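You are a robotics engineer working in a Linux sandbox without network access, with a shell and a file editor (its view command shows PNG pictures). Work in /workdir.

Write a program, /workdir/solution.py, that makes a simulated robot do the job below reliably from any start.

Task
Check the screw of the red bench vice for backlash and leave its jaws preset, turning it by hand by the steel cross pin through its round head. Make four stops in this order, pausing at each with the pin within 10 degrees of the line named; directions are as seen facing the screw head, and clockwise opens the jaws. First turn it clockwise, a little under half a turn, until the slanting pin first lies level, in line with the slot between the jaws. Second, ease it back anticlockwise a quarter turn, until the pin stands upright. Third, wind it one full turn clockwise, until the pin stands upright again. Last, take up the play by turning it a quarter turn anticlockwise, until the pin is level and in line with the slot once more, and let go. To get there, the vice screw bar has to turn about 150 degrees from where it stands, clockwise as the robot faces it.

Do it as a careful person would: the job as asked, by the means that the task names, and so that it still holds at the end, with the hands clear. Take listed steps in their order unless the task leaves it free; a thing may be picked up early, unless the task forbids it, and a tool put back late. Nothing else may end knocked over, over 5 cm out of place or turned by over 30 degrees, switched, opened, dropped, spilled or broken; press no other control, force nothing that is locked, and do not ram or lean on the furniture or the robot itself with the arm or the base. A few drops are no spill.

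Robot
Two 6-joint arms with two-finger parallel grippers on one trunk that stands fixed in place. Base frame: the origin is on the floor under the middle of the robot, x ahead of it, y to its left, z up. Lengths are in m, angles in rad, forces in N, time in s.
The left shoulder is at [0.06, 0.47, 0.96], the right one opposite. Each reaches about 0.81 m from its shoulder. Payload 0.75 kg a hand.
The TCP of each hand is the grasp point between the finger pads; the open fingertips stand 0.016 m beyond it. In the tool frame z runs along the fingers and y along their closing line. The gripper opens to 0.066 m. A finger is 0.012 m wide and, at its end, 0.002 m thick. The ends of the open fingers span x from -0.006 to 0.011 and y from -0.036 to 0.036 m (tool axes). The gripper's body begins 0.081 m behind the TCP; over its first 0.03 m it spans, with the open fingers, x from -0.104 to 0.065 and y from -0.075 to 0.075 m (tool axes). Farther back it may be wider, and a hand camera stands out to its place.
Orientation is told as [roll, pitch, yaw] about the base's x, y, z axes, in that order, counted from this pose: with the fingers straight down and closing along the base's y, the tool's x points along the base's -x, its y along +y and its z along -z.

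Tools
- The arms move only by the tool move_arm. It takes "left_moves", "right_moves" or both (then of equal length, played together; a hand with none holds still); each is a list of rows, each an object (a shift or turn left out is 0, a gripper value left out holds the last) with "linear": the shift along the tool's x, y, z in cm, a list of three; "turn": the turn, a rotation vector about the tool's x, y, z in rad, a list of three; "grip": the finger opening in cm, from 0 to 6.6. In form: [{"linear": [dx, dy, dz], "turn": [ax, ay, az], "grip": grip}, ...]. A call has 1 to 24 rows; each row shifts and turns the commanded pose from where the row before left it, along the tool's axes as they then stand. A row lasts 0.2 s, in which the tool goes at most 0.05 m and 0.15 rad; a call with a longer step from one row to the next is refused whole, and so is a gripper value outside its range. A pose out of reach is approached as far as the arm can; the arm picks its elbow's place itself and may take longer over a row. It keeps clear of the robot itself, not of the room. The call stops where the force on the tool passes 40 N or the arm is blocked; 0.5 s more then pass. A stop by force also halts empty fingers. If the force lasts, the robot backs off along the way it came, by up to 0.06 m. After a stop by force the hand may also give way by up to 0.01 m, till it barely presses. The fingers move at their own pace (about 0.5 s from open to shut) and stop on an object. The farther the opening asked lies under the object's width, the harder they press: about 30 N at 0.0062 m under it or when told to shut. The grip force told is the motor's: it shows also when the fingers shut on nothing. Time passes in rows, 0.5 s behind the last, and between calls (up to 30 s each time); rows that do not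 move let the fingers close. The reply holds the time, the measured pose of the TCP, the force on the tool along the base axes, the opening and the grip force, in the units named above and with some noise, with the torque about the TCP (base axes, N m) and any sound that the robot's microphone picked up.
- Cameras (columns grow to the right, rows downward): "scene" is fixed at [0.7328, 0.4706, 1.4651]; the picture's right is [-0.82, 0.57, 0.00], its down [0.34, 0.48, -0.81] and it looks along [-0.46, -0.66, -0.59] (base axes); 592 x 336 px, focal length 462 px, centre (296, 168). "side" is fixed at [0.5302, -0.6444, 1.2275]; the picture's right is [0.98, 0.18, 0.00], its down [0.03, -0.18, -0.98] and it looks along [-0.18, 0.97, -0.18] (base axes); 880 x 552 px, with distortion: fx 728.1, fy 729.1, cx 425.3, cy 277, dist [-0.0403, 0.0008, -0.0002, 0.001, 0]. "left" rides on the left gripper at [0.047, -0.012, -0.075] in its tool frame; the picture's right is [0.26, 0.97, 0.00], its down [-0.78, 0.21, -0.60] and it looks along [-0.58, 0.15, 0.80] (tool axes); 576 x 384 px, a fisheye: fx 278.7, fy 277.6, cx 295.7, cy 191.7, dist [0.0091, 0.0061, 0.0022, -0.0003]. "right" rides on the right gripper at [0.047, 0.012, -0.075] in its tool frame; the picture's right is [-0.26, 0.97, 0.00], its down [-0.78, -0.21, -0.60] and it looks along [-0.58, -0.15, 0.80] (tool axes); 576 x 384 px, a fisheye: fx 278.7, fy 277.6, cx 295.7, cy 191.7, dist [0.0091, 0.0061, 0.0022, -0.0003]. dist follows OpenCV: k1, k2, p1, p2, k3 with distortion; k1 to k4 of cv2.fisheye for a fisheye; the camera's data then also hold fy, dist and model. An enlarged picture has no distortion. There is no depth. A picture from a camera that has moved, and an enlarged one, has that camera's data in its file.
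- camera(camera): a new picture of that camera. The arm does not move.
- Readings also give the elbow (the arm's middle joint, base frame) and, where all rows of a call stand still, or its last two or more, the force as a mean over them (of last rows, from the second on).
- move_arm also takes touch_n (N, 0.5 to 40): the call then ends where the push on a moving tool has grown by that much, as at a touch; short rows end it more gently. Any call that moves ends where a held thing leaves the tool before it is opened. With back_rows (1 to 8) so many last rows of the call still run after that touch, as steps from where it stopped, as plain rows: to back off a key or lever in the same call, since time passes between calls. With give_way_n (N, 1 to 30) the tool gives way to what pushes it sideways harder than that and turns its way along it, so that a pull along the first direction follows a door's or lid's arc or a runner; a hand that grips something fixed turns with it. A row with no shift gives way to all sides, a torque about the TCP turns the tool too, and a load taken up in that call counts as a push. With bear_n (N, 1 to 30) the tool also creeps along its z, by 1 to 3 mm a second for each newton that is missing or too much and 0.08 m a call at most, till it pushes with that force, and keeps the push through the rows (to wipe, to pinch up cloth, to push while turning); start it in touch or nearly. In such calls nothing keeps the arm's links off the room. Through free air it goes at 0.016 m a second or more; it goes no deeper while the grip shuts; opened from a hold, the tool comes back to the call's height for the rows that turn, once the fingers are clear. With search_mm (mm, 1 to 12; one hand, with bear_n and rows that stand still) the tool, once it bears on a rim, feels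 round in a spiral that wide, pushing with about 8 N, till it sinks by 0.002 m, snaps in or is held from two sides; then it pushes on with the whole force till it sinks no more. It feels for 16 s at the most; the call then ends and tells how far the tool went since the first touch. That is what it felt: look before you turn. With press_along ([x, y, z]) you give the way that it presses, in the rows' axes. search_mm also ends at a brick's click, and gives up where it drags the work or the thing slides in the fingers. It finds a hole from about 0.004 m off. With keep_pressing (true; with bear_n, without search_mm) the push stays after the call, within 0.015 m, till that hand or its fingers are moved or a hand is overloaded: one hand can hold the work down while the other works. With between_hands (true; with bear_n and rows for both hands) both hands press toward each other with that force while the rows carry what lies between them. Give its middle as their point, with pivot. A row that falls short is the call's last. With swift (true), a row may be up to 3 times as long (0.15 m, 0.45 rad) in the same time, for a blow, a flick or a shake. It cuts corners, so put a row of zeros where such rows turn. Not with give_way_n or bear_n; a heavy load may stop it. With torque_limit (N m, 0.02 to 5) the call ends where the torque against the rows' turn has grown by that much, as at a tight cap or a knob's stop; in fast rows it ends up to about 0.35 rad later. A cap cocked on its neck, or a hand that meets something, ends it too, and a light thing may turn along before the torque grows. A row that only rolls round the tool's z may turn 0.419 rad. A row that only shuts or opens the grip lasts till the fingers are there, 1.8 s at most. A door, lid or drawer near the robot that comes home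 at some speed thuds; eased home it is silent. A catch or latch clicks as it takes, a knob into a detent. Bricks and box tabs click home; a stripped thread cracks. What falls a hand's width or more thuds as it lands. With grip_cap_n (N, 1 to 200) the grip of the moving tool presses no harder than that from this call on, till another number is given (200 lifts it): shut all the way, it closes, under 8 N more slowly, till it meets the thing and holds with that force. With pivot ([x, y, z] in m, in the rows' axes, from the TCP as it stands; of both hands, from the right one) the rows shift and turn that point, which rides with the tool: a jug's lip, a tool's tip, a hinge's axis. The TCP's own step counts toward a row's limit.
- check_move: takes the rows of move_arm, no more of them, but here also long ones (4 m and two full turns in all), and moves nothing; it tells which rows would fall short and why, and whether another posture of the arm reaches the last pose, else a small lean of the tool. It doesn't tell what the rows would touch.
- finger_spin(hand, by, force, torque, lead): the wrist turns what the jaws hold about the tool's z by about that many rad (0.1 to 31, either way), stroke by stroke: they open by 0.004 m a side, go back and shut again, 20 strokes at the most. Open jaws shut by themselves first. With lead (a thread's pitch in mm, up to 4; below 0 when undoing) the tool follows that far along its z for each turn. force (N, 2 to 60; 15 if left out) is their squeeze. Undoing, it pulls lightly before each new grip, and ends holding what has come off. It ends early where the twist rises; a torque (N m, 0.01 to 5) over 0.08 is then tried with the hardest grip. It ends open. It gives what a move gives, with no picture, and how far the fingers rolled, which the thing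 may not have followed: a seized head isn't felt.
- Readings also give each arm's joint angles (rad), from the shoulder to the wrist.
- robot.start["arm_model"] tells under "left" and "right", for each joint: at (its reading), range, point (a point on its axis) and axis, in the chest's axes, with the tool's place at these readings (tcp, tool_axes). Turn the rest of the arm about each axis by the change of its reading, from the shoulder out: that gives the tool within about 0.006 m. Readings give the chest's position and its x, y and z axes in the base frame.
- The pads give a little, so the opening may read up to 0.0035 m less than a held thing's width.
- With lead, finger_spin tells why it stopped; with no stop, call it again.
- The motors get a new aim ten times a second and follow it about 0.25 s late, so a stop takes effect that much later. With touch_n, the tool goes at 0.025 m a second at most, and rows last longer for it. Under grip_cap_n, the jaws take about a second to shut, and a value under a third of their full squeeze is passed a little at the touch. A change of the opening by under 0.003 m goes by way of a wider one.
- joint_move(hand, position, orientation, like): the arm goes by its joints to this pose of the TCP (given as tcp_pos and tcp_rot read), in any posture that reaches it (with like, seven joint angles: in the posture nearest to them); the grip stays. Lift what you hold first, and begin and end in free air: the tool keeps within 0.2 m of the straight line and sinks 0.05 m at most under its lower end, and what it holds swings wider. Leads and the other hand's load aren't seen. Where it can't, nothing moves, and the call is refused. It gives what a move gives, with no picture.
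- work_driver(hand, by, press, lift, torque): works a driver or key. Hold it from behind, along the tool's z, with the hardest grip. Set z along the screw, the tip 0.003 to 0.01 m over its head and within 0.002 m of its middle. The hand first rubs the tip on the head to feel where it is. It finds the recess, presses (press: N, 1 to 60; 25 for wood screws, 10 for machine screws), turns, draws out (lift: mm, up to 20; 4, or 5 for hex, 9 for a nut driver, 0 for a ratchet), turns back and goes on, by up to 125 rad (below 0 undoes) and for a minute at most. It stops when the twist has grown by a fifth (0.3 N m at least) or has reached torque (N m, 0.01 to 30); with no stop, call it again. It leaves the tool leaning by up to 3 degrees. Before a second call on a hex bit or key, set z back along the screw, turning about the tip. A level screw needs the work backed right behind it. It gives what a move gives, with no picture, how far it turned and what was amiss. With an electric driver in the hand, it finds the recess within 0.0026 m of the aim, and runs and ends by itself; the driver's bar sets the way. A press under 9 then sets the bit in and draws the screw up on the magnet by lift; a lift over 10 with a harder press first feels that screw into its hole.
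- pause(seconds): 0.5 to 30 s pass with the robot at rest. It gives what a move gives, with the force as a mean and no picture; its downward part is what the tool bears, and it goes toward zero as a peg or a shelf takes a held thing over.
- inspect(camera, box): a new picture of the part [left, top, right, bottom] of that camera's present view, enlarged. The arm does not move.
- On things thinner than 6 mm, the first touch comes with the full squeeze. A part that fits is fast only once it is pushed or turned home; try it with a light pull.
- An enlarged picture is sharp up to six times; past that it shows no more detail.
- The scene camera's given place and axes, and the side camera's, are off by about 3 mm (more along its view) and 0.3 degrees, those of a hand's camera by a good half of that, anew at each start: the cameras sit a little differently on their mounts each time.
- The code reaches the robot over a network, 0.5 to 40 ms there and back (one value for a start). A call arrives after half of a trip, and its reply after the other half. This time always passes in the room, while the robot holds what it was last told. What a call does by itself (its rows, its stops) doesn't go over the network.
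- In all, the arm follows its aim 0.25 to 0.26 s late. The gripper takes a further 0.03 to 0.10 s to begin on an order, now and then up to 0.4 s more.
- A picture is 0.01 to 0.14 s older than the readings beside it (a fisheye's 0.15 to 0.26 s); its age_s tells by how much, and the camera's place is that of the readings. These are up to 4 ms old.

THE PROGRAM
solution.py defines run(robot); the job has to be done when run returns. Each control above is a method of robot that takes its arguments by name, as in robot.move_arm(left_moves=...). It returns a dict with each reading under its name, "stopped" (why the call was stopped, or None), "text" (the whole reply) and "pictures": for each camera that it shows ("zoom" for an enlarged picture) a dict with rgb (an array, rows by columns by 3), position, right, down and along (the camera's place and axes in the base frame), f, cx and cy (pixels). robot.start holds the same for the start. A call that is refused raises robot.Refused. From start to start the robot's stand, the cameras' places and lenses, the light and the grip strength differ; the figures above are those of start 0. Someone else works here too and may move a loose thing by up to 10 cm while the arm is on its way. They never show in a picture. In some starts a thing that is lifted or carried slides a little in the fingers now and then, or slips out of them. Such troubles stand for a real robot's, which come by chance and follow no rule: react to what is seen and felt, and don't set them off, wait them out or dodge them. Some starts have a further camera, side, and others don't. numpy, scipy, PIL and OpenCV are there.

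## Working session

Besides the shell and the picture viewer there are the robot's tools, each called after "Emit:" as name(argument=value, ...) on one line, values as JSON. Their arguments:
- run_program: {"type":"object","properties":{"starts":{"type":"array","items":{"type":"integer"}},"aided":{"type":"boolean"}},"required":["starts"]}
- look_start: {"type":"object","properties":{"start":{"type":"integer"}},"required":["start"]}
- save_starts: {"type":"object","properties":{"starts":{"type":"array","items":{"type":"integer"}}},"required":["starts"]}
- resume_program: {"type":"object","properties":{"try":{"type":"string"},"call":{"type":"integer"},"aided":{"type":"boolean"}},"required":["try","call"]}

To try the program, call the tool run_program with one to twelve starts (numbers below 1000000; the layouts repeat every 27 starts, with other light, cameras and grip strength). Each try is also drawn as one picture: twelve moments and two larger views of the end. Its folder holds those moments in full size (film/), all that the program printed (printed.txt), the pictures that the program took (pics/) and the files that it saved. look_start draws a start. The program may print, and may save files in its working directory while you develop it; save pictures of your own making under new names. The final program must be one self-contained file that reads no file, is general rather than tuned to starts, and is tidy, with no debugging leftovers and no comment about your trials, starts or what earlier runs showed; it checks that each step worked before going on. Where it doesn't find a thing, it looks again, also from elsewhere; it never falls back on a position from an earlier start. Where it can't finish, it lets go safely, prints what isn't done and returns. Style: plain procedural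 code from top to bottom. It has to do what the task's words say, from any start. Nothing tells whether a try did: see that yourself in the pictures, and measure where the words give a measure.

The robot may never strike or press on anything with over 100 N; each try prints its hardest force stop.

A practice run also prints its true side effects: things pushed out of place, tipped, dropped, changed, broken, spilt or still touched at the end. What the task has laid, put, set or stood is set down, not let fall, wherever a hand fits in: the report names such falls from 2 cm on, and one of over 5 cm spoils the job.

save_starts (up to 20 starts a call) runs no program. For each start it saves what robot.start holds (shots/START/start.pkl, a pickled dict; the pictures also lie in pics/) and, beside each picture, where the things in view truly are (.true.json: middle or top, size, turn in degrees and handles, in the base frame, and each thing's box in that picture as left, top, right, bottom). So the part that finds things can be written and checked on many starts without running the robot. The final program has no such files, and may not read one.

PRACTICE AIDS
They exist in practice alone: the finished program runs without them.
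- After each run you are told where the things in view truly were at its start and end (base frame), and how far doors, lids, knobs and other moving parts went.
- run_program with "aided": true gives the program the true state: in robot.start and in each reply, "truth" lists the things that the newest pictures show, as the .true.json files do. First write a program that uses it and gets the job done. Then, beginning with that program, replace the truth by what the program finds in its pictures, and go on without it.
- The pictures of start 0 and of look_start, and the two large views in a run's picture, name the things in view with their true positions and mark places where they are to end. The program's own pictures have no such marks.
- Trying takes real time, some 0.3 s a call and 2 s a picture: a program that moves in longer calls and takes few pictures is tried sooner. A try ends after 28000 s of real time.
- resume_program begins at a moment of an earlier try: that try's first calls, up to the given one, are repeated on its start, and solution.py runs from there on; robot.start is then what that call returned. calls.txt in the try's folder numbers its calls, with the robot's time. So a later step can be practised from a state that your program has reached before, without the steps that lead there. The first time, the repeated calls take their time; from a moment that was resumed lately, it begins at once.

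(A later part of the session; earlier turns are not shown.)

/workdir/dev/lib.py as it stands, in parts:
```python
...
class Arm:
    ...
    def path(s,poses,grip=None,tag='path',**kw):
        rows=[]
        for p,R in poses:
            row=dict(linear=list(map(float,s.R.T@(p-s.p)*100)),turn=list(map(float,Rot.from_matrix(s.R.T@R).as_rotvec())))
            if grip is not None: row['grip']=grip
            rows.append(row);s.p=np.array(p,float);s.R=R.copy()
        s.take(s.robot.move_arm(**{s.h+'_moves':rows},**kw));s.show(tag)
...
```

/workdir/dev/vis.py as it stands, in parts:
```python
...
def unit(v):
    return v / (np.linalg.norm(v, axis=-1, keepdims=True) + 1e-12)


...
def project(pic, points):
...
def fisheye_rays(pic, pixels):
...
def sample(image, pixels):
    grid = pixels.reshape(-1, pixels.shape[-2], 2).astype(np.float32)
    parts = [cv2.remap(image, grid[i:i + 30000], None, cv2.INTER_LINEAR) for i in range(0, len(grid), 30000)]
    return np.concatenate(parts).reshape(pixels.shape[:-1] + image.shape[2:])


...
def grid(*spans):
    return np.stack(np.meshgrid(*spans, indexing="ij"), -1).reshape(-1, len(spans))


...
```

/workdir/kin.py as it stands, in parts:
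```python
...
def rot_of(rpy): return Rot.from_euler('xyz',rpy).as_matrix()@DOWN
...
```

View /workdir/my/m.png

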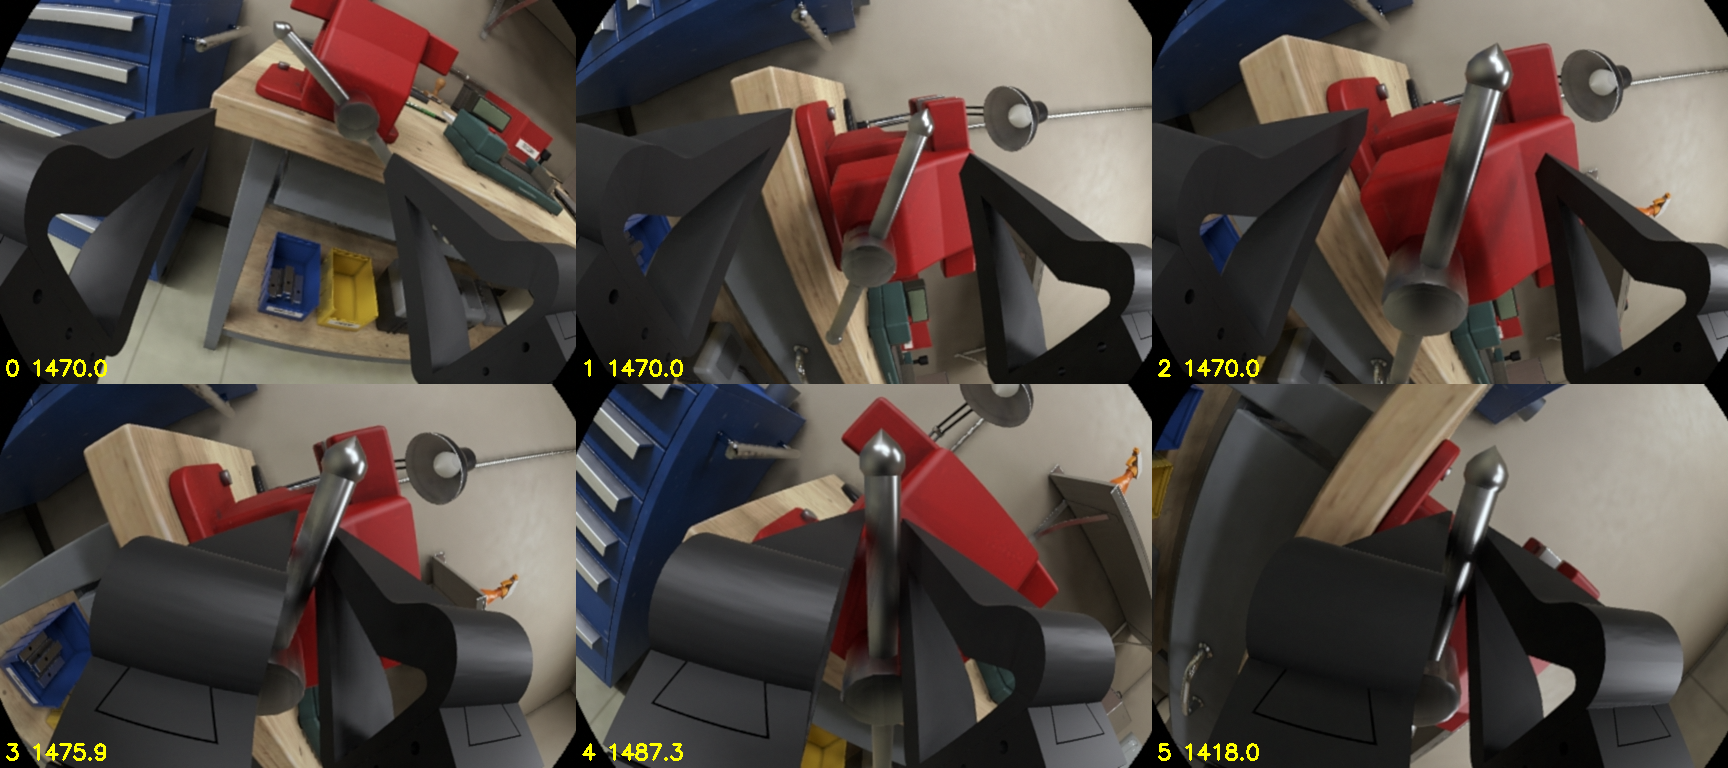

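```bash
cd /workdir; cat > z1.py <<'E'
import pickle,numpy as np,cv2,sys
L=pickle.load(open('runs/007_start3/log.pkl','rb'))
L2=pickle.load(open('runs/007_start17/log.pkl','rb'))
a=cv2.resize(L[1]['pic']['rgb'][90:370,230:400],None,fx=3.4,fy=3.4,interpolation=cv2.INTER_CUBIC)
b=cv2.resize(L[2]['pic']['rgb'][20:384,190:410],None,fx=2.6,fy=2.6,interpolation=cv2.INTER_CUBIC)
c=cv2.resize(L2[1]['pic']['rgb'][90:370,200:380],None,fx=3.4,fy=3.4,interpolation=cv2.INTER_CUBIC)
H=min(a.shape[0],b.shape[0],c.shape[0])
cv2.imwrite('my/m.png',np.hstack([a[:H],b[:H],c[:H]])[:,:,::-1])
import glob
for f in sorted(glob.glob('runs/00[67]*/log.pkl')):
    L=pickle.load(open(f,'rb'));print(f,len(L),' '.join(x.get('tag','?') for x in L))
E
python z1.py
```

```text
runs/006_start0/log.pkl 21 first off near held held held near off off near held held near off off near held held held near off
runs/006_start1/log.pkl 16 first off near held held held held near off off near held held held near off
runs/007_start10/log.pkl 16 first off near held held held held near off off near held held held near off
runs/007_start12/log.pkl 21 first off near held held held near off off near held held near off off near held held held near off
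runs/007_start17/log.pkl 16 first off near held held held held near off off near held held held near off
runs/007_start2/log.pkl 16 first off near held held held held near off off near held held held near off
runs/007_start23/log.pkl 16 first off near held held held held near off off near held held held near off
runs/007_start3/log.pkl 21 first off near held held held near off off near held held near off off near held held held near off
runs/007_start4/log.pkl 16 first off near held held held held near off off near held held held near off
runs/007_start6/log.pkl 21 first off near held held held near off off near held held near off off near held held held near off
runs/007_start8/log.pkl 16 first off near held held held held near off off near held held held near off
runs/007_start9/log.pkl 21 first off near held held held near off off near held held near off off near held held held near off
```

View /workdir/my/m.png

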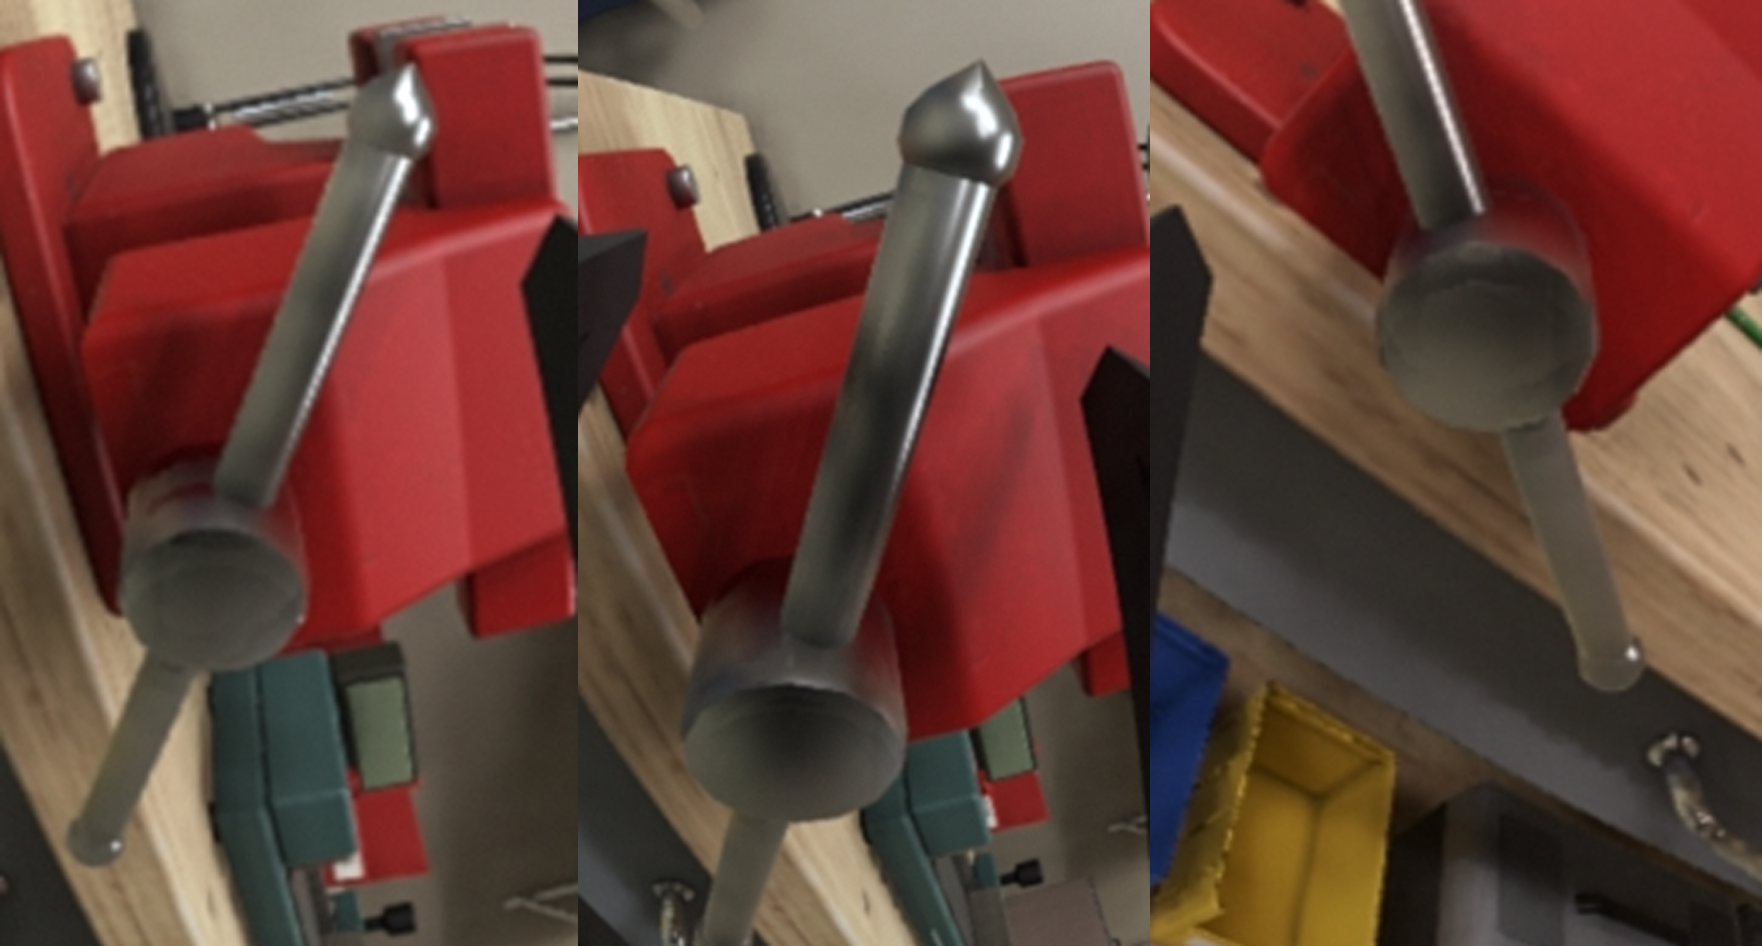

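```bash
cd /workdir; cat shots/0/pics/*scene*.true.json | head -60; ls shots/0/pics; python - <<'E'
import pickle
L=pickle.load(open('runs/007_start3/log.pkl','rb'))
print(L[1]['truth']); print({k:(v if k!='rgb' else v.shape) for k,v in L[1]['pic'].items()}); print(L[1]['r'].keys())
E
```

```text
{"time_s": 0.0, "things": [{"name": "vice screw bar", "centre": [0.578, 0.03, 0.946], "handles": [[0.576, 0.03, 0.946]], "moves": "turns", "axis": [1.0, 0.0, 0.0], "pivot": [0.594, 0.03, 0.946], "now": 1470.0, "shut_open": [0.0, 200.0], "box": [190, 257, 232, 288]}, {"name": "vice jaw", "centre": [0.653, 0.03, 0.97], "moves": "slides", "axis": [-1.0, 0.0, 0.0], "now": 0.0245, "shut_open": [0.0, 0.08], "box": [131, 218, 208, 326]}]}000_left.json
000_left.png
000_left.true.json
000_right.json
000_right.png
000_right.true.json
000_scene.json
000_scene.png
000_scene.true.json
000_side.json
000_side.png
000_side.true.json
{'name': 'vice screw bar', 'centre': [0.578, 0.03, 0.946], 'handles': [[0.576, 0.03, 0.946]], 'moves': 'turns', 'axis': [1.0, 0.0, 0.0], 'pivot': [0.594, 0.03, 0.946], 'now': 1470.0, 'shut_open': [0.0, 200.0]}
{'position': array([0.4385, 0.0993, 0.971 ]), 'right': array([-0.0575, -0.2635,  0.963 ]), 'down': array([-0.4075, -0.8744, -0.2635]), 'along': array([ 0.9114, -0.4076, -0.057 ]), 'f': 278.7, 'cx': 295.7, 'cy': 191.7, 'fy': 277.6, 'dist': array([ 0.0091,  0.0061,  0.0022, -0.0003]), 'model': 'fisheye', 'age_s': 0.203, 'rgb': (384, 576, 3)}
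dict_keys(['stopped', 'text', 'clock', 'left_tcp_pos', 'left_tcp_rot', 'left_wrist_force', 'left_mean force', 'left_torque', 'left_finger_gap', 'left_finger_force', 'left_joint angles', 'left_elbow', 'right_tcp_pos', 'right_tcp_rot', 'right_wrist_force', 'right_mean force', 'right_torque', 'right_finger_gap', 'right_finger_force', 'right_joint angles', 'right_elbow', 'chest position', 'chest axes', 'truth', 'pictures'])
```

```bash
cd /workdir; cat > dev/v2.py <<'E'
import cv2
import numpy as np
from scipy.spatial.transform import Rotation
from vis import unit,camera_axes,fisheye_stretch,project,fisheye_rays,sample,red_mask,grid

M=dict(pin=0.0049,head=0.0147,front=0.012,s0=0.0725,s1=0.0755,r1=0.0062,s2=0.080,r2=0.0042,tip=0.0845)

def hidden_mask(pic, tcp, tool, gap):
    rows, cols = np.indices(pic["rgb"].shape[:2])
    mask = (np.hypot(rows - pic["cy"], cols - pic["cx"]) > 1.04*pic["f"]).astype(np.uint8)
    mask[:3]=mask[-3:]=1; mask[:,:3]=mask[:,-3:]=1
    for side in (-1, 1):
        corners = [(x, side * (gap / 2 + y), 0.018) for x in (-0.008, 0.010) for y in (-0.002, 0.005)]
        corners += [(x, side * (gap / 2 + y), -0.035) for x in (-0.026, 0.026) for y in (-0.002, 0.03)]
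        corners += [(x, side * (gap / 2 + y), -0.075) for x in (-0.03, 0.026) for y in (-0.002, 0.04)]
        corners = np.array(corners)
        mix = np.linspace(0, 1, 5)[:, None, None, None]
        points = (mix * corners[:, None] + (1 - mix) * corners).reshape(-1, 3)
        cv2.fillConvexPoly(mask, cv2.convexHull(project(pic, tcp + points @ tool.T).astype(np.int32)), 1)
    return mask>0

def gradients(pic, blur=0.8):
    lab = cv2.cvtColor(pic["rgb"].astype(np.float32) / 255, cv2.COLOR_RGB2Lab)
    lab = cv2.GaussianBlur(lab, (0, 0), blur)
    return cv2.Scharr(lab, -1, 1, 0) / 32, cv2.Scharr(lab, -1, 0, 1) / 32

def edge_field(pic, hidden, soft=1.0):
    gx, gy = gradients(pic)
    peak = cv2.dilate(gx*gx+gy*gy, np.ones((5,5))) + soft**2
    field = np.dstack([((gx*gx-gy*gy)/peak).mean(2), (2*gx*gy/peak).mean(2)])
    field[hidden]=0
    return field

def dot(a,b): return (a*b).sum(-1,keepdims=True)

def pin_outline(eye, centre, frame, M=M):
    centre, axis, along, third = centre[:,None], *np.moveaxis(frame[:,None],-1,0)
    across = unit(np.cross(along, centre - eye))
    points, normals = [], []
    steps = np.linspace(0.022, 0.068, 8)[:, None]
    arc = np.radians([-100,-80,-60,-40,-20,0,20,40,60,80,100])[:, None]
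    profile=np.array([[M['s0'],M['pin']],[M['s1'],M['r1']],[M['s2'],M['r2']],[M['tip'],0]])
    for end in (along, -along):
        for side in (across,-across):
            points.append(centre + steps * end + M['pin'] * side)
            normals.append(side + 0 * steps)
        sight=unit(centre + M['s1']*end - eye)
        normal=np.cos(arc)*unit(end-dot(end,sight)*sight)+np.sin(arc)*across
        ahead=dot(normal,end)
        radial=normal-ahead*end
        reach=ahead*profile[:,0]+np.linalg.norm(radial,axis=-1,keepdims=True)*profile[:,1]
        share=np.exp((reach-reach.max(-1,keepdims=True))/0.0003)
        at=share@profile/share.sum(-1,keepdims=True)
        points.append(centre+at[...,:1]*end+at[...,1:]*unit(radial))
        normals.append(normal)
    ring = np.radians(np.arange(0, 360, 15))[:,None]
    spoke = np.cos(ring)*along+np.sin(ring)*third
    rim=centre - M['front']*axis + M['head'] * spoke
    points.append(rim)
    normals.append(np.cross(rim-eye,np.cross(axis,spoke)))
    flank=unit(np.cross(axis,centre-eye))
    for side in (flank,-flank):
        steps=np.array([-0.006,0,0.006])[:,None]
        points.append(centre+steps*axis+0.015*side); normals.append(side+0*steps)
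    points=np.concatenate(points,1);normals=np.concatenate(normals,1)
    return points,unit(np.cross(points-eye,normals))

def point_scores(pic, field, centre, frame, M=M):
    points, tangents = pin_outline(pic["position"], centre, frame, M)
    pixels = project(pic, points)
    tx, ty = np.moveaxis(unit(project(pic, points + 0.0005 * tangents) - pixels), -1, 0)
    found = sample(field, pixels)
    return (found[..., 0] * (ty * ty - tx * tx) - found[..., 1] * 2 * tx * ty)

def roll(a): return Rotation.from_rotvec([a,0,0]).as_matrix()

def cem(pic, field, centre, frame, spread, blurs, n=400, M=M, tilt=np.radians(4),rng=None):
    rng=rng or np.random.default_rng(0)
    mean=np.zeros(6);cov=np.diag(np.square(spread))
    for blur in blurs:
        f=cv2.GaussianBlur(field,(0,0),blur) if blur else field
        x=rng.multivariate_normal(mean,cov,n);x[0]=mean
        s=point_scores(pic,f,centre+x[:,:3],frame@Rotation.from_rotvec(x[:,3:]).as_matrix(),M).mean(-1)
        s=s-0.01*((x[:,4:]/tilt)**2).sum(1)
        e=x[np.argsort(-s)[:n//10]]
        cov=0.3*cov+0.7*(e-mean).T@(e-mean)/len(e); mean=e.mean(0)
    c=centre+mean[:3];F=frame@Rotation.from_rotvec(mean[3:]).as_matrix()
    return point_scores(pic,field,c[None],F[None],M).mean(),c,F

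def room_axes(pic, hidden, axes):
    gx,gy=gradients(pic)
    tensor = cv2.GaussianBlur(np.dstack([(gx * gx - gy * gy).sum(2), 2 * (gx * gy).sum(2), (gx * gx + gy * gy).sum(2)]), (0, 0), 1.5)
    straight = np.hypot(tensor[..., 0], tensor[..., 1])
    usable = (straight > 0.93 * tensor[..., 2]) & (straight > 1.0) & ~hidden
    rows, cols = np.nonzero(usable)
    pixels = np.column_stack([cols, rows]).astype(float)
    normal = np.arctan2(tensor[rows, cols, 1], tensor[rows, cols, 0]) / 2
    rays = fisheye_rays(pic, pixels)
    planes = unit(np.cross(rays, fisheye_rays(pic, pixels + np.column_stack([-np.sin(normal), np.cos(normal)]))))
    strength = straight[rows, cols] / (straight[rows, cols] + 6)
    for width in np.repeat(np.radians([6, 4, 2.5, 1.5]), 5):
        lever = np.sqrt(np.maximum(1 - (rays @ axes) ** 2, 0.05))
        misses = planes @ axes / lever
        nearest = np.abs(misses).argmin(1)
        pick = np.arange(len(rays)), nearest
        slope = np.cross(axes.T[nearest], planes) / lever[pick][:, None]
        weight = strength * np.exp(-0.5 * (misses[pick] / width) ** 2)
        info = slope.T @ (weight[:, None] * slope)
        turn = np.linalg.solve(info + 5 * np.eye(3), -slope.T @ (weight * misses[pick]))
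        axes = Rotation.from_rotvec(1.3*turn).as_matrix() @ axes
    return axes, 1/np.diag(np.linalg.inv(info+1e-6*np.eye(3))), (pixels, weight, nearest)
E
cat > t3.py <<'E'
import sys,pickle,numpy as np,cv2,time
sys.path.insert(0,'dev')
from v2 import *
from kin import rot_of
np.set_printoptions(precision=1,suppress=True,linewidth=200,floatmode='fixed',sign=' ')
ims=[]
for run in sys.argv[1:]:
  L=pickle.load(open(run+'/log.pkl','rb'));out=[]
  print(run)
  for x in L:
    pic=x['pic'];r=x['r'];h=x['h'];T=x['truth']
    tcp=np.array(r[h+'_tcp_pos']);tool=rot_of(r[h+'_tcp_rot'])
    t0=time.time()
    hid=hidden_mask(pic,tcp,tool,r[h+'_finger_gap'])
    axes,info,(px,w,nr)=room_axes(pic,hid,np.eye(3))
    c0=np.array(T['handles'][0]);a0=np.radians(T['now'])
    f=edge_field(pic,hid)
    G=grid(np.arange(-.018,.0181,.006),np.arange(-.021,.0211,.003),np.arange(-.021,.0211,.003),np.radians([-4,0,4]))
    F=axes@Rotation.from_rotvec((a0+G[:,3:])*[1,0,0]).as_matrix()
    s=point_scores(pic,cv2.GaussianBlur(f,(0,0),2),c0+G[:,:3],F).mean(-1);b=s.argmax()
    sc,c,F=cem(pic,f,c0+G[b,:3],F[b],[.005,.004,.004,.04,.04,.04],[2]*4+[1]*5+[0]*8)
    rel=axes.T@F;a=np.arctan2(rel[2,1],rel[1,1])
    print('%2d %5s'%(len(ims),x['tag']),'axes',np.degrees(Rotation.from_matrix(axes).as_rotvec()),'fit',np.degrees(Rotation.from_matrix(F@roll(-a0)).as_rotvec()),'dc',(c-c0)*1000,'da %.1f'%((np.degrees(a-a0)+90)%180-90),'sc %.2f'%(sc),'tool',(c-tcp)@tool*1000,'t %.1f'%(time.time()-t0))
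    out.append((sc,c,F,axes))
    im=pic['rgb'].copy()
    im[cv2.morphologyEx(hid.astype(np.uint8),cv2.MORPH_GRADIENT,np.ones((2,2)))>0]=(255,0,255)
    for p in project(pic,pin_outline(pic['position'],c[None],F[None])[0][0]): cv2.circle(im,tuple(np.round(p).astype(int)),1,(255,255,0),-1)
    cv2.putText(im,str(len(ims)),(5,375),0,0.7,(255,255,0),2)
    ims.append(im)
  pickle.dump(out,open(run+'/fit.pkl','wb'))
ims=ims[:9]
while len(ims)%3: ims.append(np.zeros_like(ims[0]))
cv2.imwrite('my/m.png',np.vstack([np.hstack(ims[i:i+3]) for i in range(0,len(ims),3)])[:,:,::-1])
E
python t3.py runs/007_start3 runs/006_start0
```

```text
runs/007_start3
 0 first axes [ 4.3 -1.4 -4.1] fit [ 1.6 -0.8 -3.9] dc [-28.2  22.6  19.0] da -2.7 sc 0.16 tool [ 3.8 -7.8 89.9] t 0.8
 1   off axes [ 5.1 -0.8 -2.7] fit [ 4.8 -3.0 -6.1] dc [-11.7 -23.1   5.5] da -0.2 sc 0.48 tool [-68.8  16.6  27.7] t 0.6
 2  near axes [ 5.3 -2.3 -3.2] fit [ 4.3 -3.9 -0.2] dc [-11.6 -20.2   6.4] da -0.8 sc 0.33 tool [-39.5   2.5 -16.9] t 0.6
 3  held axes [ 5.1 -2.4 -3.3] fit [ 5.2 -2.4 -3.4] dc [-13.3 -19.8   5.1] da 0.2 sc 0.08 tool [-40.5  -2.2 -17.1] t 0.5
 4  held axes [ 5.0 -1.8 -2.8] fit [ 4.5 -1.6 -2.9] dc [-12.3 -21.6   5.8] da -0.5 sc 0.09 tool [-38.9  15.6 -18.0] t 0.6
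 5  held axes [ 4.6 -1.4 -2.9] fit [ 5.6 -1.5 -3.0] dc [ -0.5 -18.5   6.4] da 1.0 sc 0.05 tool [-45.8   1.6  -6.2] t 0.5
 6  near axes [ 4.6 -1.5 -3.0] fit [ 4.4 -0.5 -1.6] dc [-11.2 -20.1   5.2] da -0.2 sc 0.30 tool [-51.0  -0.7 -19.0] t 0.6
 7   off axes [ 5.0 -2.1 -3.1] fit [ 5.1 -1.6 -1.4] dc [-15.2 -22.5   8.4] da 0.1 sc 0.30 tool [-54.7   4.1  29.2] t 0.6
 8   off axes [ 4.5 -0.9 -5.0] fit [ 5.0 -0.6 -5.0] dc [-11.0 -24.3   6.2] da 0.5 sc 0.37 tool [-52.4  -4.5  34.0] t 0.6
 9  near axes [ 4.8 -2.0 -4.2] fit [ 5.5 -1.1 -5.6] dc [-10.2 -20.0   7.0] da 0.7 sc 0.24 tool [-36.2   0.7 -13.7] t 0.6
10  held axes [ 4.8 -2.0 -4.2] fit [-2.1 -2.1 -4.9] dc [ 35.7 -32.0 -31.0] da -6.9 sc 0.07 tool [ -9.7 -11.8  37.6] t 0.6
11  held axes [ 5.0 -1.4 -2.5] fit [17.6 -1.5 -2.3] dc [14.5  9.6 -2.7] da 12.6 sc 0.07 tool [-40.9  -8.1   3.0] t 0.6
12  near axes [ 5.1 -1.2 -2.9] fit [13.3 -1.8 -2.7] dc [27.4  6.0 -0.6] da 8.2 sc 0.08 tool [-39.7  10.8  16.3] t 0.6
13   off axes [ 4.9 -2.3 -3.2] fit [ 5.0 -2.3 -3.2] dc [-10.9 -22.0   7.9] da 0.0 sc 0.07 tool [-62.2   1.2  34.9] t 0.6
14   off axes [ 4.6 -1.8 -4.3] fit [ 3.9 -2.1 -4.2] dc [ -9.8 -23.4   4.8] da -0.7 sc 0.07 tool [-42.5  -4.5  40.5] t 0.6
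15  near axes [ 4.8 -2.8 -3.3] fit [ 4.4 -2.6 -3.4] dc [-16.9 -16.9   7.5] da -0.3 sc 0.08 tool [-23.0   6.7   0.8] t 0.6
16  held axes [ 4.8 -2.7 -3.8] fit [ 3.9 -3.6 -3.3] dc [-14.9 -18.0   6.1] da -0.8 sc 0.09 tool [-22.8   5.1   2.9] t 0.6
17  held axes [ 5.0 -2.4 -3.2] fit [ 5.3 -2.5 -3.3] dc [-13.6 -19.1   8.8] da 0.3 sc 0.08 tool [-56.5 -11.2  -0.4] t 0.6
18  held axes [ 4.9 -1.6 -3.1] fit [-8.1  0.3 -2.5] dc [  9.6  23.0  12.9] da -13.0 sc 0.08 tool [  5.1 -13.8  32.4] t 0.5
19  near axes [ 4.9 -1.4 -3.1] fit [ 4.9 -1.6 -3.3] dc [ -6.9 -22.3   6.9] da -0.0 sc 0.21 tool [-37.8 -15.5   9.3] t 0.6
20   off axes [ 4.6 -1.4 -3.2] fit [ 3.9 -4.4 -2.8] dc [ -7.7 -22.2   6.8] da -0.6 sc 0.21 tool [-52.5 -30.9  40.6] t 0.6
runs/006_start0
21 first axes [-2.8  1.9  2.2] fit [-3.0  3.9  4.2] dc [ 5.9 15.4 -8.4] da -0.2 sc 0.40 tool [  6.6 -31.0 159.7] t 0.6
22   off axes [-3.3 -0.8 -0.1] fit [-3.3  0.2 -0.1] dc [ 5.7 11.3 -3.6] da 0.1 sc 0.44 tool [-47.7  -7.2  50.9] t 0.4
23  near axes [-3.0  0.8  1.3] fit [-3.0  1.1 -0.2] dc [ 4.1 12.1 -1.3] da -0.0 sc 0.41 tool [-44.5   0.9  -1.0] t 0.4
24  held axes [-2.9  1.5  1.7] fit [-1.5  1.4  1.7] dc [ 4.7 12.8 -3.2] da 1.4 sc 0.06 tool [-44.4  -2.5   0.5] t 0.4
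25  held axes [-3.4  3.0  1.2] fit [-3.1  3.0  1.4] dc [ 21.6 -22.1 -15.4] da 0.3 sc 0.06 tool [-20.4  13.5  21.7] t 0.6
26  held axes [-3.2  1.5  1.0] fit [-3.5  1.7  1.0] dc [ 0.7  9.1 -2.9] da -0.3 sc 0.08 tool [-44.9  -0.6  -4.6] t 0.6
27  near axes [-3.2  1.6  0.8] fit [-3.0  2.6 -0.3] dc [ 3.5  9.2 -1.7] da 0.3 sc 0.36 tool [-44.3   1.3  -1.9] t 0.4
28   off axes [-3.1  1.6  1.1] fit [-2.9  1.8  2.0] dc [ 5.9 10.2 -4.3] da 0.3 sc 0.38 tool [-55.9   3.5  51.3] t 0.4
29   off axes [-3.3  2.0  1.7] fit [-3.2  2.8  1.1] dc [ 5.2 13.2 -5.4] da 0.1 sc 0.40 tool [-52.1   1.0  52.4] t 0.4
30  near axes [-3.4  1.9  1.7] fit [-3.0 -0.0  0.5] dc [ 3.6 10.9 -4.9] da 0.4 sc 0.37 tool [-47.4  -2.3  -2.0] t 0.5
31  held axes [-3.3  1.7  1.5] fit [-3.8  1.8  1.6] dc [ 7.5 12.6 -5.4] da -0.5 sc 0.08 tool [-48.0   0.9   1.3] t 0.4
32  held axes [-3.3  1.8  0.4] fit [-3.4  1.9  0.3] dc [ 2.6  8.2 -2.7] da -0.0 sc 0.08 tool [-46.3  -0.9  -3.4] t 0.4
33  near axes [-4.0  5.9 -2.7] fit [-3.1  4.1 -2.3] dc [ 3.2  8.2 -1.2] da 0.9 sc 0.34 tool [-39.0   1.9  -3.1] t 0.5
34   off axes [-3.7  4.7 -0.9] fit [-2.7  5.2 -0.5] dc [10.9  9.8 -8.6] da 0.9 sc 0.39 tool [-58.6   2.8  55.7] t 0.6
35   off axes [-3.2  0.6  4.0] fit [-3.1  0.3  3.6] dc [ 4.5 13.3 -6.1] da 0.1 sc 0.42 tool [-54.5   1.9  50.0] t 0.6
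36  near axes [-3.3  1.5  1.8] fit [-3.1 -0.1  2.7] dc [ 3.0 12.1 -5.7] da 0.2 sc 0.35 tool [-46.3  -0.4  -2.7] t 0.6
37  held axes [-3.3  1.3  1.3] fit [-4.6  1.5  1.3] dc [ 3.7 13.8 -5.8] da -1.3 sc 0.08 tool [-46.4   2.2  -2.0] t 0.5
38  held axes [-3.4  1.1 -0.0] fit [-0.7  1.1  0.1] dc [ 38.5  12.1  28.3] da 2.7 sc 0.09 tool [-24.8   0.7  36.8] t 0.6
39  held axes [-3.5  0.6  1.4] fit [ 1.5  0.8  1.3] dc [ 29.8   5.2 -36.8] da 5.0 sc 0.08 tool [-57.5 -35.0  18.7] t 0.6
40  near axes [-3.3  1.9  2.3] fit [-3.5  1.2  3.9] dc [ 4.4 10.7 -2.8] da -0.2 sc 0.30 tool [-46.1   1.0  -4.1] t 0.6
41   off axes [-3.2  1.7  2.3] fit [-3.1  1.5  0.9] dc [ 5.1 12.1 -3.6] da 0.1 sc 0.40 tool [-58.9   2.9  50.1] t 0.6
```

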